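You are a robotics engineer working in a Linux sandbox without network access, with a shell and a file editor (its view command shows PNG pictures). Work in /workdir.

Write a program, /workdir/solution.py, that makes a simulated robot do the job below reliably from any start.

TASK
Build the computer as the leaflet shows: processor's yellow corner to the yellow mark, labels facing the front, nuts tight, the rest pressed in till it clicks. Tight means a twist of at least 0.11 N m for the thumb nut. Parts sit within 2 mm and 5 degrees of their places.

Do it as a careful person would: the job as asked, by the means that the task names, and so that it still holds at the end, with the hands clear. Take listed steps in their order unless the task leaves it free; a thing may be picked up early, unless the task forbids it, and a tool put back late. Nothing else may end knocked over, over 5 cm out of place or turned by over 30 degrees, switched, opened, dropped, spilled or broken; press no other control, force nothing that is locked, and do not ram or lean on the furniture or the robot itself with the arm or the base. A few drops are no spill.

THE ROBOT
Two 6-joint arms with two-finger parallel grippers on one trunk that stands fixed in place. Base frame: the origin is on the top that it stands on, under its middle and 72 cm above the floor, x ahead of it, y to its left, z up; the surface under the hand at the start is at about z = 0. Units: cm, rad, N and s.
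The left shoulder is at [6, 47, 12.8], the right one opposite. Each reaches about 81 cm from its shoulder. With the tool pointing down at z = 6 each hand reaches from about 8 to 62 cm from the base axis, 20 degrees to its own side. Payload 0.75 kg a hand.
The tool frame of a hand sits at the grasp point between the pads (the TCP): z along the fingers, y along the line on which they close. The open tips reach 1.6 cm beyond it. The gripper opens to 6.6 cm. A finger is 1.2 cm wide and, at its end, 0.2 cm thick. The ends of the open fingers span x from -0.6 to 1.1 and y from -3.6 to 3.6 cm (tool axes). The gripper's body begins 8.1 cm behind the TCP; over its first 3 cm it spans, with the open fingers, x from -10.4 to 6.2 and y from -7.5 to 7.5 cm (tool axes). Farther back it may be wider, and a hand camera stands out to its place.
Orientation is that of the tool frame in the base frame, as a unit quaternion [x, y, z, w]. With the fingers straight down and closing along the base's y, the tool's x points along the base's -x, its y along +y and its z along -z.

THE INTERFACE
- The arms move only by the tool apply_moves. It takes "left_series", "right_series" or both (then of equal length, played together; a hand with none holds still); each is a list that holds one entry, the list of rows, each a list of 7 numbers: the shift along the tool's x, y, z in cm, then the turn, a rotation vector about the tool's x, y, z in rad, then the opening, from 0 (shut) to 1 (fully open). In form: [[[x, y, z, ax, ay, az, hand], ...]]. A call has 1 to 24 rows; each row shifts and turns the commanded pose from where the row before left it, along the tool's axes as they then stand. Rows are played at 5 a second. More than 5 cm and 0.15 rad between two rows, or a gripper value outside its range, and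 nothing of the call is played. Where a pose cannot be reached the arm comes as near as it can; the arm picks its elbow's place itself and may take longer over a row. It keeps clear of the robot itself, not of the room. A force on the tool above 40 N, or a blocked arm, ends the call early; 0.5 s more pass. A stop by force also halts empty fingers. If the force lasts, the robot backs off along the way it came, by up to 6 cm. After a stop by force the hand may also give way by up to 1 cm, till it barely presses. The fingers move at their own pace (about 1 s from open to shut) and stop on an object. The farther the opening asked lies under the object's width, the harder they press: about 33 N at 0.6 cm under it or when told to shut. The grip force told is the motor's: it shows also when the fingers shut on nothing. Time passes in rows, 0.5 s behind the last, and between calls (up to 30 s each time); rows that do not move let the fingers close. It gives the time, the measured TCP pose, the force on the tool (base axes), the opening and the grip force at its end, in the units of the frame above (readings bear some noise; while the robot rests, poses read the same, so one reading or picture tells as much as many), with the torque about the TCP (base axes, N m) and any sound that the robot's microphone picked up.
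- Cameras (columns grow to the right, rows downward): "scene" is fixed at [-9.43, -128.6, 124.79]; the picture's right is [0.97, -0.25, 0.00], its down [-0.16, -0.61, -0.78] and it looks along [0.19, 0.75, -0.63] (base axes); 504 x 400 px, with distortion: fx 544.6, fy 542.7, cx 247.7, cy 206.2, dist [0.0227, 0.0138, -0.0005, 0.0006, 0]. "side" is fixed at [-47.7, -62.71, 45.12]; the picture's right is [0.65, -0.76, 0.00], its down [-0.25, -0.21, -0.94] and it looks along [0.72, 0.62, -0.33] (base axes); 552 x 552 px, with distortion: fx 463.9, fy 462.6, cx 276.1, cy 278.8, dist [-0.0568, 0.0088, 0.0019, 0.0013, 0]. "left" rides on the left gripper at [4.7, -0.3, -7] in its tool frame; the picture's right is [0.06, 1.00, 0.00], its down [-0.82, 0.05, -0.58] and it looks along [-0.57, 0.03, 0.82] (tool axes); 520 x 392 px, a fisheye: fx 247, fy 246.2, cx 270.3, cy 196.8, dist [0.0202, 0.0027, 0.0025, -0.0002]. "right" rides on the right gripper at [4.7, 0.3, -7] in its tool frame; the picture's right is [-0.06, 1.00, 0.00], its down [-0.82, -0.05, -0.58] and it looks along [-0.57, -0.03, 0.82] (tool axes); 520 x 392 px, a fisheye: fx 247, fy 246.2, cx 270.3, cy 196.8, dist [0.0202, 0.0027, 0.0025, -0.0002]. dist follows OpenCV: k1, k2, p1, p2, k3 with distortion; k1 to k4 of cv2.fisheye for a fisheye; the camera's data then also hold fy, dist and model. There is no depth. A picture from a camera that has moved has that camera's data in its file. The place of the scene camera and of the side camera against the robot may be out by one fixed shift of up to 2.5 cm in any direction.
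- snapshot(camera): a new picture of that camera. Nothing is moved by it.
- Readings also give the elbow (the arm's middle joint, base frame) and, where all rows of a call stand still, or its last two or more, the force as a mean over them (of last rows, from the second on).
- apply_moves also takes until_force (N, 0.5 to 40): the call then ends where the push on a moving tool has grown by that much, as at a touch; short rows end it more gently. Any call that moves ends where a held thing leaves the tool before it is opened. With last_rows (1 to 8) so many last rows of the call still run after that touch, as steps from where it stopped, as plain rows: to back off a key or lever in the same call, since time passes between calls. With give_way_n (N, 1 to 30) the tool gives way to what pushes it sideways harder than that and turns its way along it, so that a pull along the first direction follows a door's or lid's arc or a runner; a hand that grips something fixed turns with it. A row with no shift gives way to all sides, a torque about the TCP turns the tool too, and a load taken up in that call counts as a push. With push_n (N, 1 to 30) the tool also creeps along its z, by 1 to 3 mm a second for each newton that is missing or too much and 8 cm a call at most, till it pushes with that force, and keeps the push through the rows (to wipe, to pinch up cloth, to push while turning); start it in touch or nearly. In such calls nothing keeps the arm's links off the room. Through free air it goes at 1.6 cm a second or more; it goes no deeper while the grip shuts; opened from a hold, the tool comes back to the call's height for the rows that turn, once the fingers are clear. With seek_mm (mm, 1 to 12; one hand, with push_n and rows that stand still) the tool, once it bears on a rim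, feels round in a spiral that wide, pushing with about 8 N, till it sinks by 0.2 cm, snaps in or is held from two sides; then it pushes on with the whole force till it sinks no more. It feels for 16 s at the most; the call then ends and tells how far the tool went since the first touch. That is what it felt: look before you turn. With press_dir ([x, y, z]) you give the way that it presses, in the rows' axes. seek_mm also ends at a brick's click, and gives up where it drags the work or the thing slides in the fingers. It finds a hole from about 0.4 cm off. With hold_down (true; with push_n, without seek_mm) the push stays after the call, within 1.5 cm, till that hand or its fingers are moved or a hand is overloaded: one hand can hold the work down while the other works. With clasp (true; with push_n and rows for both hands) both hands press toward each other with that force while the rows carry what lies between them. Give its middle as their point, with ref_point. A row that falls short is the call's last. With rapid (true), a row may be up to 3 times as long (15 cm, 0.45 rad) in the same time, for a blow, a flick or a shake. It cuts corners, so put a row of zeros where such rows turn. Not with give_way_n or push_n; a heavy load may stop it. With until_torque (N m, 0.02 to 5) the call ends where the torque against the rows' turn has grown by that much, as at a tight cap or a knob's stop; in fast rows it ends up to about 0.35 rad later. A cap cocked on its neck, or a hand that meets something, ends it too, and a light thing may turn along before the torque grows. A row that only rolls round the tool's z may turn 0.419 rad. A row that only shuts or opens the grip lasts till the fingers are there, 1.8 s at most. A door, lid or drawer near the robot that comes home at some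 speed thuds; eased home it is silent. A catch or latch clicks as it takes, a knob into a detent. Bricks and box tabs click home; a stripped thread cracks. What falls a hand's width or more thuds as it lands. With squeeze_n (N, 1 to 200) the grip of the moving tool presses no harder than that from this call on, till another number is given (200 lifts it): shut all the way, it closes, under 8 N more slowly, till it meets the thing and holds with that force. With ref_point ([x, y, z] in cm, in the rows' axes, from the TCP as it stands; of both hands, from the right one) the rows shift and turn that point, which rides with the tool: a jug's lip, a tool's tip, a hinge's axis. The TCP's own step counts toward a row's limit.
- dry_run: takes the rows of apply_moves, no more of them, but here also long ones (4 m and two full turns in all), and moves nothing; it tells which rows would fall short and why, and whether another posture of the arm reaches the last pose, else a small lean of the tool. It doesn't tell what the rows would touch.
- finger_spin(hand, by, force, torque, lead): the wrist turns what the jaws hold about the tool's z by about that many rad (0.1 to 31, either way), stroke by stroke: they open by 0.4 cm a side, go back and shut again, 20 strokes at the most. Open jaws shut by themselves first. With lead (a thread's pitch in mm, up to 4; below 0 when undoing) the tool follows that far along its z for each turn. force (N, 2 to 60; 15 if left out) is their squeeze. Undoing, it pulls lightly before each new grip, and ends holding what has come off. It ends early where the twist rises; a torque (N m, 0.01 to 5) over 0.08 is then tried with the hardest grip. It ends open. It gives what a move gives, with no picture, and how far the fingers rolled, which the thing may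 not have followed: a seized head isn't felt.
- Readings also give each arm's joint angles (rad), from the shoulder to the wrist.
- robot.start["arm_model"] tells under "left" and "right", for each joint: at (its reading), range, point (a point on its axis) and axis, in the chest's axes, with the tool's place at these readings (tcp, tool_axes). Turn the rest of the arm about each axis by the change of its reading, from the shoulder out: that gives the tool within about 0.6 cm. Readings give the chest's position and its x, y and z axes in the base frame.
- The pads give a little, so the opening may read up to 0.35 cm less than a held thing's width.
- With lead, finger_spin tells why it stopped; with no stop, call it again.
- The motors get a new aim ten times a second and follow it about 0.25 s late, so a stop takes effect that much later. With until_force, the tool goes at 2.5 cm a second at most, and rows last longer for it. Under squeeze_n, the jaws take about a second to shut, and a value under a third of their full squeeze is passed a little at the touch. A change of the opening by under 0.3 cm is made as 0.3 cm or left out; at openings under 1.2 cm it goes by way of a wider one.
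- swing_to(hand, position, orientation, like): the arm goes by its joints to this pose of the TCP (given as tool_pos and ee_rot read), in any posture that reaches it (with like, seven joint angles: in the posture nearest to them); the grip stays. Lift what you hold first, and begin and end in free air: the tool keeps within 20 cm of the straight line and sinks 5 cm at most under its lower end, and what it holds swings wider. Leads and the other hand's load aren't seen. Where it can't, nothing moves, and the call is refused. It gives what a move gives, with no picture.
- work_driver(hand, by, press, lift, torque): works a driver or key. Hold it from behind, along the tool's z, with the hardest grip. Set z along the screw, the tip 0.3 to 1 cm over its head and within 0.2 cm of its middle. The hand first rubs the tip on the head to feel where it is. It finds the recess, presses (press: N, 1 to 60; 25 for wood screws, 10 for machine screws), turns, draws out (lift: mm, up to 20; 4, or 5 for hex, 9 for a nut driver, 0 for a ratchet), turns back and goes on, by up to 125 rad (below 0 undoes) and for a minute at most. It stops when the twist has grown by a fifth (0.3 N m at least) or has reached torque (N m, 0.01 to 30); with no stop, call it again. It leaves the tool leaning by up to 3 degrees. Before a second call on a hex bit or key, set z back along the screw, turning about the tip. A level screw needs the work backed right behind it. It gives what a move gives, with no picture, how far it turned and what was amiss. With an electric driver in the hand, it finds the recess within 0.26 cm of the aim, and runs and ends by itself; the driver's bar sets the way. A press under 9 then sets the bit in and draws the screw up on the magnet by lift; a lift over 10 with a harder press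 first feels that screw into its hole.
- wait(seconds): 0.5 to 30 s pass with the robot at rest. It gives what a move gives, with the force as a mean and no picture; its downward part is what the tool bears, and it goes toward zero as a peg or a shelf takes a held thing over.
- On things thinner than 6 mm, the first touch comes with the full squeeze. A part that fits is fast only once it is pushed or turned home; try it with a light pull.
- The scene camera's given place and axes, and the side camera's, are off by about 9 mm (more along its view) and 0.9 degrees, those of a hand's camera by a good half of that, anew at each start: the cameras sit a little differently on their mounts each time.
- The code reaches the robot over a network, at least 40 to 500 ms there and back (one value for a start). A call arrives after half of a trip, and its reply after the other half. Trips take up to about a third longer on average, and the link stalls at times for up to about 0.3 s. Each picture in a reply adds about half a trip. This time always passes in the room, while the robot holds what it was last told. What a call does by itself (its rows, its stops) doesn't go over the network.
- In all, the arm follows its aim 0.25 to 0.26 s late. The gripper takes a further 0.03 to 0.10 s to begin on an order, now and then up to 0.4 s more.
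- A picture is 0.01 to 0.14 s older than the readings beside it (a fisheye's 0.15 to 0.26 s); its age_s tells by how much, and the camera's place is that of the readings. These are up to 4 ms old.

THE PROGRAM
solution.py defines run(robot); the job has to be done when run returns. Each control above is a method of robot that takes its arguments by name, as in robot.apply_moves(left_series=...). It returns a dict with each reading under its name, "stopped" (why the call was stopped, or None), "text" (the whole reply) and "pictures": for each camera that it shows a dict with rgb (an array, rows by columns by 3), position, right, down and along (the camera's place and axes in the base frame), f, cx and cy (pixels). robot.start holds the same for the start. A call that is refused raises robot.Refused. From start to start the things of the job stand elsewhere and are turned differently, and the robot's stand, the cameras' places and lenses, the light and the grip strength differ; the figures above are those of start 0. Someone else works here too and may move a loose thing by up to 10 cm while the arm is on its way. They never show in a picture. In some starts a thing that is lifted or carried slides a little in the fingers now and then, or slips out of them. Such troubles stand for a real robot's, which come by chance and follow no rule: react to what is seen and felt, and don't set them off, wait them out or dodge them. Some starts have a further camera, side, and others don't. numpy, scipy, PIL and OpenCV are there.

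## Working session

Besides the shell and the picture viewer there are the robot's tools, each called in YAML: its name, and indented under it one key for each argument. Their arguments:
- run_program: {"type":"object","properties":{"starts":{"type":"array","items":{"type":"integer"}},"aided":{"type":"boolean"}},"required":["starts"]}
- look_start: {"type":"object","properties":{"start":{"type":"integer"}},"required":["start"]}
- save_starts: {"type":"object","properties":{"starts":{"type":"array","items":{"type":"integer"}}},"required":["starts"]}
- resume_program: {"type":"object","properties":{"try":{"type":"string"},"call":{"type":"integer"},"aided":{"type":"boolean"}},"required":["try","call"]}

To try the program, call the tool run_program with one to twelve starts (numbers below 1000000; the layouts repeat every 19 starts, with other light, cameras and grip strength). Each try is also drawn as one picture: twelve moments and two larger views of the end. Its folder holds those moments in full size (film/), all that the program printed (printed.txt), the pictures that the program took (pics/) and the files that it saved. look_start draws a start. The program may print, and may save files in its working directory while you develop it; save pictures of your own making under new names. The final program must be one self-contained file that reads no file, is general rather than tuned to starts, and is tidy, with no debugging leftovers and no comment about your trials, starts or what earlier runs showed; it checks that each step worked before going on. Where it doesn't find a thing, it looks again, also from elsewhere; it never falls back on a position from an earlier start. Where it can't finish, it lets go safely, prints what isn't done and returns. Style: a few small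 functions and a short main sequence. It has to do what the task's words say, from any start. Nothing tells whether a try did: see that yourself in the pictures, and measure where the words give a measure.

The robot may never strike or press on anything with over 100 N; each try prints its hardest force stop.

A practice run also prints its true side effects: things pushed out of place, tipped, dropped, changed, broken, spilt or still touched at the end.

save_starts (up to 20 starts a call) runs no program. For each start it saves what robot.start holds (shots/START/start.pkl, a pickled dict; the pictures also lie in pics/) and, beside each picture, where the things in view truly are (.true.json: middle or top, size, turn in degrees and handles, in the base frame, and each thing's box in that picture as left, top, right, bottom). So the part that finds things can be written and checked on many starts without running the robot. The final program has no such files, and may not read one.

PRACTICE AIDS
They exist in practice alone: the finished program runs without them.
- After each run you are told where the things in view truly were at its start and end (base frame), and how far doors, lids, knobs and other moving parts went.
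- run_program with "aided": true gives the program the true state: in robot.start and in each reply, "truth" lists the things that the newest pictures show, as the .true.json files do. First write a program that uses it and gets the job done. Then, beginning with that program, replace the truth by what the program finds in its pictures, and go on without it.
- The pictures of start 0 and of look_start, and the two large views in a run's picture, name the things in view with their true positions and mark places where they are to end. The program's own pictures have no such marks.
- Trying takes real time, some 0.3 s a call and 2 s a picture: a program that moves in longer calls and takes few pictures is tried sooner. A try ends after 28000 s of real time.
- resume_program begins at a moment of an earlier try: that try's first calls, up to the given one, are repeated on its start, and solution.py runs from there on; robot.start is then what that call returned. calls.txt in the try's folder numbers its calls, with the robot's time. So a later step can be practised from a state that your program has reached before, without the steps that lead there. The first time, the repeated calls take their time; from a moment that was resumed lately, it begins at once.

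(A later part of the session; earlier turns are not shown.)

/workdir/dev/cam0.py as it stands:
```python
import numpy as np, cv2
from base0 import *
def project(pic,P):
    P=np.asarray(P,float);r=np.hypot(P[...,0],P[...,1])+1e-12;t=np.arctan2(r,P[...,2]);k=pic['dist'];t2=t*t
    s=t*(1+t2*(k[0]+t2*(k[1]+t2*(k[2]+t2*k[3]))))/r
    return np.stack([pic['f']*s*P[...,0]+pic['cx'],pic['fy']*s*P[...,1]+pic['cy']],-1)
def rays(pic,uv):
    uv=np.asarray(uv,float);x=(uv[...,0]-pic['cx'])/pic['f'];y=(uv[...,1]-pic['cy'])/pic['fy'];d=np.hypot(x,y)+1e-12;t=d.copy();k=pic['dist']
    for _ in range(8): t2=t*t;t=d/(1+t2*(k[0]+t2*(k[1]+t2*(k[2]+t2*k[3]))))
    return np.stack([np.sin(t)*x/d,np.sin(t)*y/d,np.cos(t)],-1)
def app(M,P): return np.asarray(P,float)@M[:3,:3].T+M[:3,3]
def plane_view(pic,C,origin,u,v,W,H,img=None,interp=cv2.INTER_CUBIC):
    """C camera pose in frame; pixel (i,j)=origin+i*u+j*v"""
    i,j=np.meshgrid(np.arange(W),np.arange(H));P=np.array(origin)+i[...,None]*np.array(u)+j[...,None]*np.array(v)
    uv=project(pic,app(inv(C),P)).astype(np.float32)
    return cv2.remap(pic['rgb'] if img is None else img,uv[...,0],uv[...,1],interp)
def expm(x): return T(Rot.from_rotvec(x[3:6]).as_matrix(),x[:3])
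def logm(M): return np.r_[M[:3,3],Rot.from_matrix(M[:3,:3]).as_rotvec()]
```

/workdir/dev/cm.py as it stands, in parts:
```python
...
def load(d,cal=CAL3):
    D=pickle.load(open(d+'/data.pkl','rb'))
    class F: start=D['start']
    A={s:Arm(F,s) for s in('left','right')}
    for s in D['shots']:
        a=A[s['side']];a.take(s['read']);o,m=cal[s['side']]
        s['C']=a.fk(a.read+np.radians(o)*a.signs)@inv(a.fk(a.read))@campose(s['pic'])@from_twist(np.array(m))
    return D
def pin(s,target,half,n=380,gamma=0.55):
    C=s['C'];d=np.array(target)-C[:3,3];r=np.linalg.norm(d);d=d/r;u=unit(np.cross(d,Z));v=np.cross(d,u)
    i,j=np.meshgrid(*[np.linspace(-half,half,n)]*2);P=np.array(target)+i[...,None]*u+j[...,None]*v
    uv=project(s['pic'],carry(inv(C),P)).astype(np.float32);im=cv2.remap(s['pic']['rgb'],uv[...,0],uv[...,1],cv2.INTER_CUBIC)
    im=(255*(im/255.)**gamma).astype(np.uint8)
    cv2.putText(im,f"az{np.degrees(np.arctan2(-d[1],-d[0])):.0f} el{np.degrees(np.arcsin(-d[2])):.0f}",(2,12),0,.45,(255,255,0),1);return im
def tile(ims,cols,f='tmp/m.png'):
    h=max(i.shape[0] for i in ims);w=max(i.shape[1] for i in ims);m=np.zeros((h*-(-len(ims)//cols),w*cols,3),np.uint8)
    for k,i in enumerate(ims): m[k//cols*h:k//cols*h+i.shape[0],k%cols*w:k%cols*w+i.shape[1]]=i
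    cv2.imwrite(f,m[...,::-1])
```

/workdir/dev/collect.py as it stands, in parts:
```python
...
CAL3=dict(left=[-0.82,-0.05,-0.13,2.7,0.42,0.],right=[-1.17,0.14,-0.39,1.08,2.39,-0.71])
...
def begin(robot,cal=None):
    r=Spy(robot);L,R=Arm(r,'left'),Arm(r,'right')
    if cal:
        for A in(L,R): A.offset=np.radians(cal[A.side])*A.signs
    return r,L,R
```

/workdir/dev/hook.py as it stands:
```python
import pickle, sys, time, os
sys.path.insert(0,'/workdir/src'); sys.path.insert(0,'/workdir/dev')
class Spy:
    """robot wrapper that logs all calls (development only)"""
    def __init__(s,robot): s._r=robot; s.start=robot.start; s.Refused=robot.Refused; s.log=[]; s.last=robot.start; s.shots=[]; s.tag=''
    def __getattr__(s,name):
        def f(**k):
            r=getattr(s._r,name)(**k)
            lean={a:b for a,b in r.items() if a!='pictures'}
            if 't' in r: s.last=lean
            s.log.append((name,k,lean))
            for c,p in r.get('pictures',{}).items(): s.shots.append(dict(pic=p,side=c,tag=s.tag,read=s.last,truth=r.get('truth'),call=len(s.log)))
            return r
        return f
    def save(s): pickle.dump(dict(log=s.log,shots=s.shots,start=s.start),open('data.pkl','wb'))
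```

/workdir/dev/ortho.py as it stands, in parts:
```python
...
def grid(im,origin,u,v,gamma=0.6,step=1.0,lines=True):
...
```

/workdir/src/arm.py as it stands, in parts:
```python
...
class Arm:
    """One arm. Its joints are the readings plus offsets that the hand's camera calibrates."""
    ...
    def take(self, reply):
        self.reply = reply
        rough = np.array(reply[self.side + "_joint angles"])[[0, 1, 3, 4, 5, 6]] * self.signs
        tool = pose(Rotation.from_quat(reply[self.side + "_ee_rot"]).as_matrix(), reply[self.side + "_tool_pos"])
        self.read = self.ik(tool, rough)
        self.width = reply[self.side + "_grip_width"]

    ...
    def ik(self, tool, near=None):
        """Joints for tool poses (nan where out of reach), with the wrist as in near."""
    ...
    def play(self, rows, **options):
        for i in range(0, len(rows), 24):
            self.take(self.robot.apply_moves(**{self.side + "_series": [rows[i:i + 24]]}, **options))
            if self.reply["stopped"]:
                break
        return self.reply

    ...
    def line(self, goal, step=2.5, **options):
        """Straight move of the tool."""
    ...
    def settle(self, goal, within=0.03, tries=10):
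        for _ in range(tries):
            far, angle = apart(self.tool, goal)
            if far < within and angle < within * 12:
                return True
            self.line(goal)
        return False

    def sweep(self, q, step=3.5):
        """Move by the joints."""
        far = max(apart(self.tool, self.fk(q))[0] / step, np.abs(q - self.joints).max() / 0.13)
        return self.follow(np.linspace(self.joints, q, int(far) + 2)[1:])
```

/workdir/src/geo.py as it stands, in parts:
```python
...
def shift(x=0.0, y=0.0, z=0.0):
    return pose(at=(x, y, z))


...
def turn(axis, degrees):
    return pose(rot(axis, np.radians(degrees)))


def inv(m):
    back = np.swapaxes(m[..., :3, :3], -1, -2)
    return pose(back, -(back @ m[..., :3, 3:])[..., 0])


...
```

View /workdir/tmp/m.png

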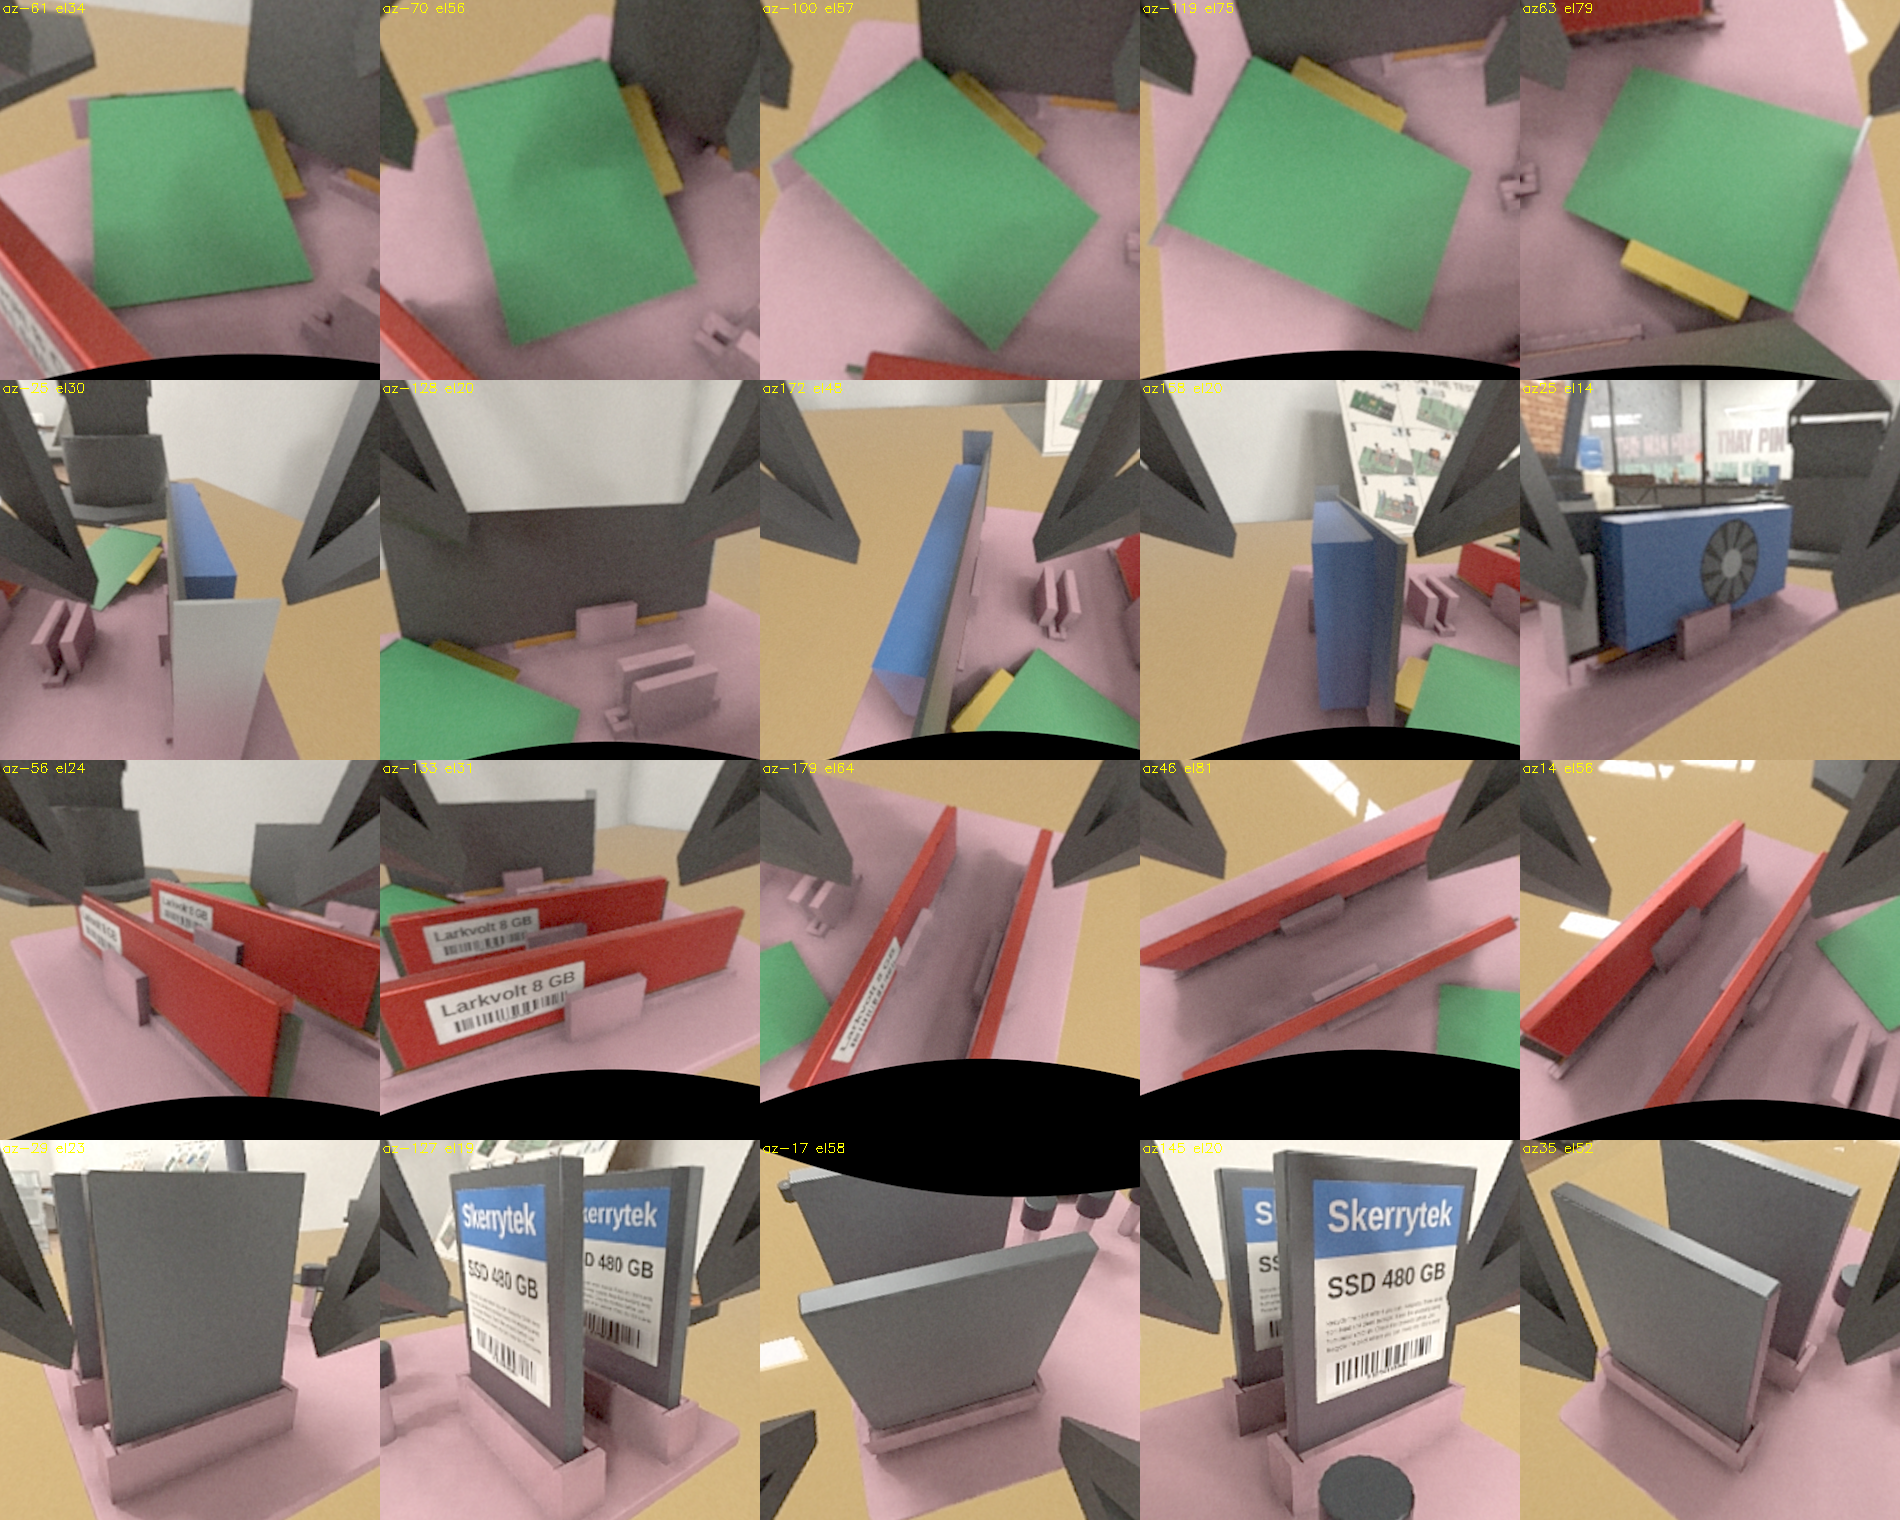

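View /workdir/tmp/m2.png

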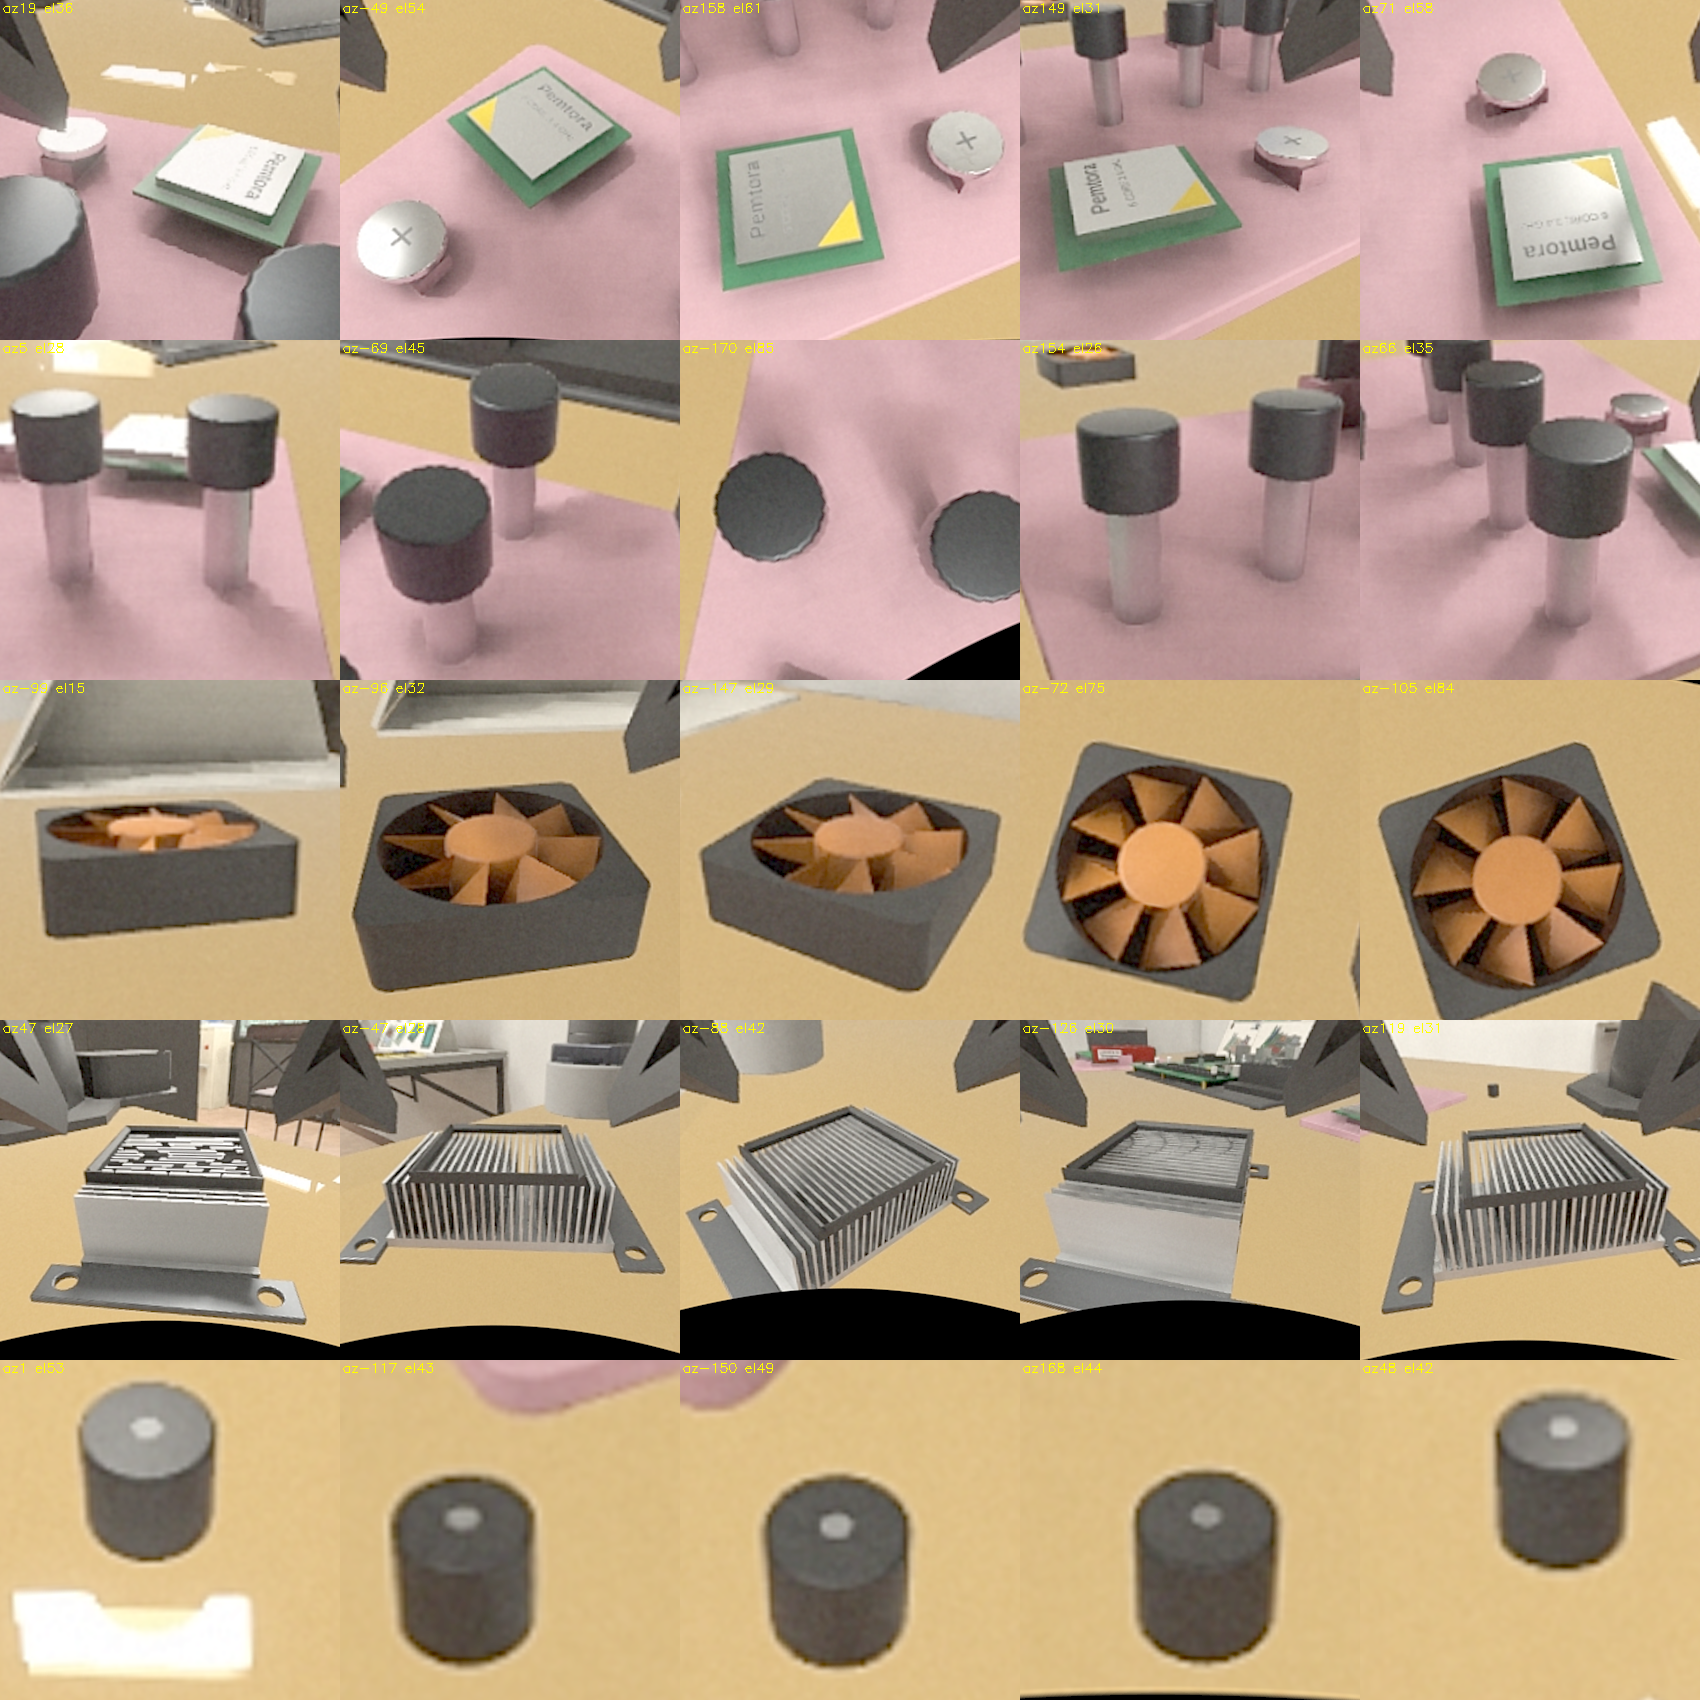

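```bash
cd /workdir
python3 -c "
import pickle,numpy as np,cv2
ims=[]
for i in range(19):
    s=pickle.load(open(f'shots/{i}/start.pkl','rb'));o=[]
    for c in('left','right'):
        im=s['pictures'][c]['rgb'];f=im.astype(float)+1;r,g,b=f[...,0],f[...,1],f[...,2]
        t=(r>1.1*g)&(g>1.3*b)&(r>50)&(r<1.6*g);p=(r>1.15*g)&(b>1.03*g)&(r>50);gr=(g>1.5*r)&(g>30)
        o.append(' '.join(str(np.median(im[m],0).astype(int)) if m.sum()>300 else '-' for m in(t,p,gr)));
        if c=='right': ims.append(cv2.resize(im,None,fx=.7,fy=.7,interpolation=cv2.INTER_AREA)[::-1,::-1])
    print(i,o)
import sys;sys.path.insert(0,'dev')
from cm import tile
tile(ims,5)
"
```

```text
0 ['[157 119  69] [164 112 127] [45 90 60]', '[134 100  56] [154 105 116] [31 68 43]']
1 ['[176 139  77] [185 133 142] [49 97 62]', '[154 120  67] [158 113 118] [37 78 47]']
2 ['[140 113  62] [147 107 116] [40 85 54]', '[167 120  63] [90 59 61] [44 87 51]']
3 ['[163 123  67] [176 121 128] [46 92 57]', '[170 129  69] [185 128 133] [42 86 52]']
4 ['[142 120  71] [147 111 127] [39 86 58]', '[152 126  73] [165 124 138] [36 81 54]']
5 ['[175 134  72] [179 125 132] [46 94 58]', '[191 151  86] [208 150 159] [ 48 101  63]']
6 ['[145 114  62] [134  96 103] [ 54 130  70]', '[162 127  70] [157 111 118] -']
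7 ['[186 147  85] [200 145 160] [ 55 112  73]', '[145 110  61] [152 104 115] [34 72 46]']
8 ['[196 156  93] [210 152 170] [ 57 116  78]', '[162 142  89] [181 144 172] [40 93 68]']
9 ['[176 137  76] [186 132 140] [ 50 102  63]', '[169 129  72] [186 129 140] [47 92 60]']
10 ['[161 118  64] [163 108 115] [42 83 51]', '[187 152  88] [193 142 158] [46 92 64]']
11 ['[158 117  65] [164 110 117] [45 86 54]', '[130  97  53] [138  93 102] [30 64 40]']
12 ['[177 137  76] [183 129 138] [47 96 61]', '[195 151  86] [214 151 160] [ 49 101  63]']
13 ['[197 153  82] [145  97 101] [ 54 109  65]', '[169 132  72] [159 114 121] [41 88 54]']
14 ['[155 120  70] [167 119 134] [40 84 55]', '[138 105  62] [150 104 118] [33 69 46]']
15 ['[177 137  70] [111  67  70] [ 55 107  64]', '[191 144  78] - [ 52 105  61]']
16 ['[168 139  81] [177 134 148] [45 96 64]', '[138 109  61] [153 111 122] [31 63 42]']
17 ['[213 172  98] [215 159 169] [ 65 130  84]', '[180 145  84] [196 144 154] [ 48 100  64]']
18 ['[170 135  76] [174 124 136] [ 49 100  65]', '[155 123  69] [173 125 136] [37 75 53]']
```

View /workdir/tmp/m.png

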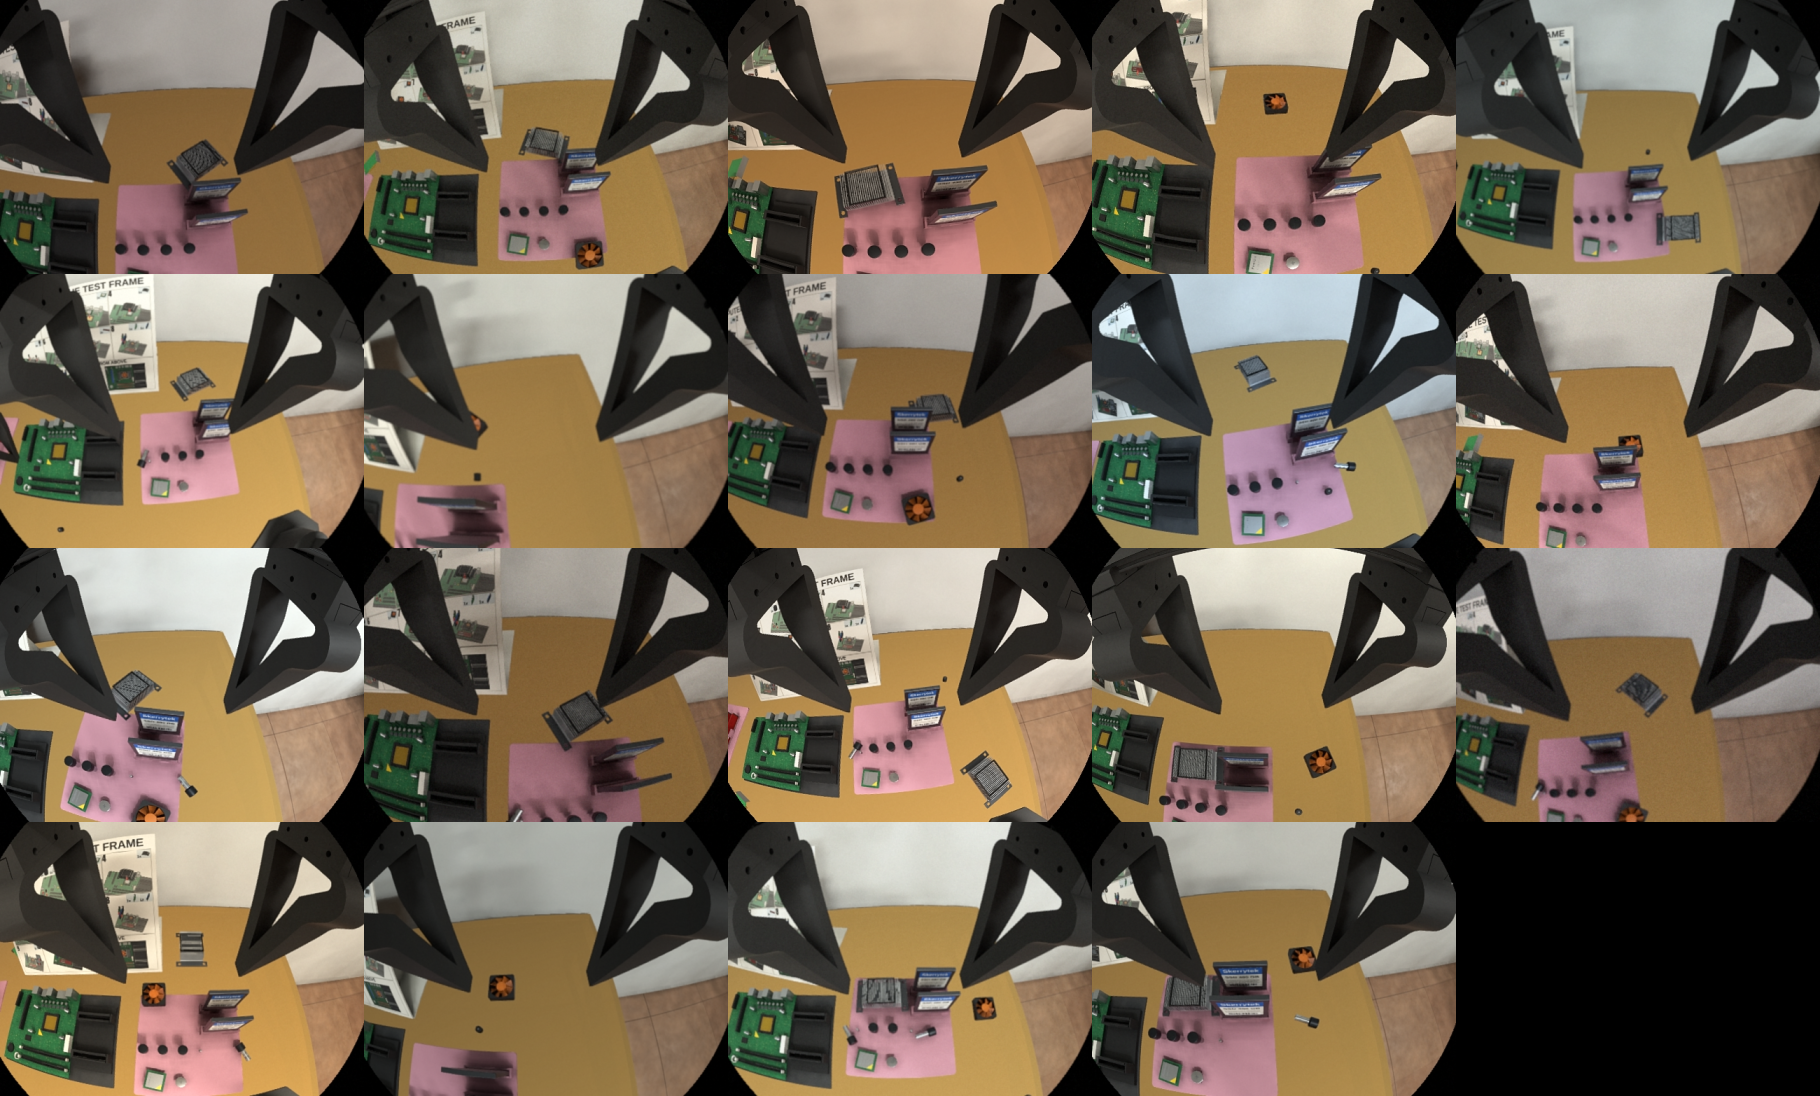

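```bash
cd /workdir; cat > solution.py <<'E'
import sys; sys.path.insert(0,'/workdir/dev')
from collect import *
def grip(A,g):
    A.opening=g;A.play([[0.]*6+[g]]*3)
def shot(r,A,tag):
    A.take(r.wait(seconds=0.5));r.tag=tag;r.snapshot(camera=A.side)
def run(robot):
    r,L,R=begin(robot,CAL3)
    R.sweep(R.ik(shift(30,-48,24)@DOWN))
    for A,g in((L,shift(12,20,8)@turn(2,-60)@turn(1,25)@DOWN),(R,shift(42,-48,12)@turn(2,0)@turn(1,25)@DOWN)):
        A.sweep(A.ik(shift(z=12)@g));A.line(g)
        for o in(1,.85,.7,.55,.4,.25,.12,0.05,0): grip(A,o);shot(r,A,'finger')
        grip(A,1);A.line(shift(z=14)@g)
    # one hand looks at the other
    c=np.array([20,0,20.]);L.sweep(L.ik(shift(*c)@DOWN));
    R.sweep(R.ik(shift(22,-24,24)@DOWN))
    for o in(1,0):
      grip(L,o)
      for yaw in(0,-45,-90,-180):
        g=shift(*c)@turn(2,yaw)@DOWN;L.sweep(L.ik(g));L.settle(g,.1,3)
        for dx in(-3,4):
            g=shift(20+dx,-11,17)@turn(2,90+dx*4)@turn(1,-50)@DOWN;R.line(g);R.line(g);shot(r,R,'other')
    grip(L,1)
    R.line(shift(22,-24,26)@DOWN);R.sweep(R.ik(shift(30,-45,28)@DOWN))
    for p,yaw,pit in(((35,45,28),0,0),((38,40,28),45,0),((25,45,28),90,0),((40,30,25),-30,-10),((38,15,25),0,-10),((20,20,28),-120,0),((20,45,28),140,0)):
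        L.sweep(L.ik(shift(*p)@turn(2,yaw)@turn(1,pit)@DOWN));shot(r,L,'room')
    L.sweep(L.ik(shift(25,45,28)@DOWN))
    for p,yaw,pit in(((35,-45,28),0,0),((38,-40,28),-45,0),((25,-45,28),-90,0),((45,-30,25),50,-10),((38,-10,25),0,-10),((20,-20,28),120,0),((20,-45,28),-140,0)):
        R.sweep(R.ik(shift(*p)@turn(2,yaw)@turn(1,pit)@DOWN));shot(r,R,'room')
    r.save()
E
```

```text
(no output)
```

run_program:
  starts: [3]
  aided: true

```text
start 3: the program ran to its end; ended at 333 s after 212 calls; force stops 0; side effects: none; picture: runs/008_start3/film.png
truly, at the start (base frame, cm): processor middle [27.3, -19.5, 1.5], turned -10.0 degrees; heat sink middle [8.0, -21.2, 1.7], turned 41.0 degrees; thumb nut middle [33.3, -17.5, 2.6], turned -90.0 degrees; thumb nut middle [33.3, -21.0, 2.6], turned -90.0 degrees; thumb nut middle [33.3, -24.5, 2.6], turned -90.0 degrees; thumb nut middle [33.3, -28.0, 2.6], turned -90.0 degrees; cooling fan middle [58.5, -23.3, 0.8], turned 94.0 degrees; memory stick middle [30.5, 35.3, 2.3], turned -19.0 degrees; memory stick middle [29.1, 31.0, 2.3], turned -19.0 degrees; graphics card middle [33.7, 44.9, 4.1], turned -109.0 degrees; network card middle [26.8, 42.2, 1.0], turned -51.0 degrees; disk drive middle [37.3, -32.0, 5.6], turned -90.0 degrees; disk drive middle [41.9, -32.0, 5.6], turned -90.0 degrees; coin cell middle [27.2, -24.3, 1.5], turned -90.0 degrees; beeper middle [22.6, -38.6, 0.6], turned 93.0 degrees; mainboard frame middle [33.8, 4.0, 2.5], turned -90.0 degrees
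truly, at the end (base frame, cm): processor middle [27.3, -19.5, 1.5], turned -10.0 degrees; heat sink middle [8.0, -21.2, 1.7], turned 41.0 degrees; thumb nut middle [33.3, -17.5, 2.6], turned -90.0 degrees; thumb nut middle [33.3, -21.0, 2.6], turned -90.0 degrees; thumb nut middle [33.3, -24.5, 2.6], turned -90.0 degrees; thumb nut middle [33.3, -28.0, 2.6], turned -90.0 degrees; cooling fan middle [58.5, -23.3, 0.8], turned 94.0 degrees; memory stick middle [30.5, 35.3, 2.3], turned -19.0 degrees; memory stick middle [29.1, 31.0, 2.3], turned -19.0 degrees; graphics card middle [33.7, 44.9, 4.1], turned -109.0 degrees; network card middle [26.8, 42.2, 1.0], turned -51.0 degrees; disk drive middle [37.3, -32.0, 5.6], turned -90.0 degrees; disk drive middle [41.9, -32.0, 5.6], turned -90.0 degrees; coin cell middle [27.2, -24.3, 1.5], turned -90.0 degrees; beeper middle [22.6, -38.6, 0.6], turned 93.0 degrees; card holder middle [31.4, 38.0, 1.3], turned -109.0 degrees
```

```bash
cd /workdir; cat > dev/an.py <<'E'
import sys;sys.path.insert(0,'dev')
from cm import *
from ortho import grid
from cam0 import plane_view
D=load('runs/008_start3');ims=[]
print([(i,r['stopped']) for i,(n,k,r) in enumerate(D['log']) if r.get('stopped')])
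class F: start=D['start']
L=Arm(F,'left');L.offset=np.radians(CAL3['left'][0])*L.signs
S=[s for s in D['shots'] if s['tag']=='other'];k=30
for s in [S[i] for i in(0,4,6,8,12,14)]:
    L.take(s['read']);C=inv(L.tool)@s['C'];ax=0 if abs(C[0,3])<abs(C[1,3]) else 1
    o=np.array([0,0,-16.]);o[ax]=-11;a=(o,np.eye(3)[ax]/k,Z/k)
    ims.append(grid(plane_view(s['pic'],C,*a,21*k,19*k),*a,gamma=.5));print(ax,C[:3,3].round(1))
tile(ims,3)
S=[s for s in D['shots'] if s['tag']=='finger'];print([s['read'][s['side']+'_grip_width'] for s in S])
tile([(255*(cv2.resize(S[i]['pic']['rgb'][::-1,::-1],None,fx=1.2,fy=1.2)/255)**.45).astype(np.uint8) for i in(0,4,8)],3,'tmp/m2.png')
E
python3 dev/an.py
```

```text
[]
0 [  5.4 -19.4   2.4]
1 [-19.2  -5.3   2.3]
0 [-5.4 19.3  2.4]
0 [  5.1 -19.3   1.7]
1 [-19.1  -5.6   2.6]
0 [-5.2 19.4  1.9]
[6.59, 5.61, 4.6, 3.59, 2.6, 1.7, 0.8, 0.38, 0.0, 6.59, 5.61, 4.6, 3.59, 2.6, 1.7, 0.8, 0.27, 0.0]
```

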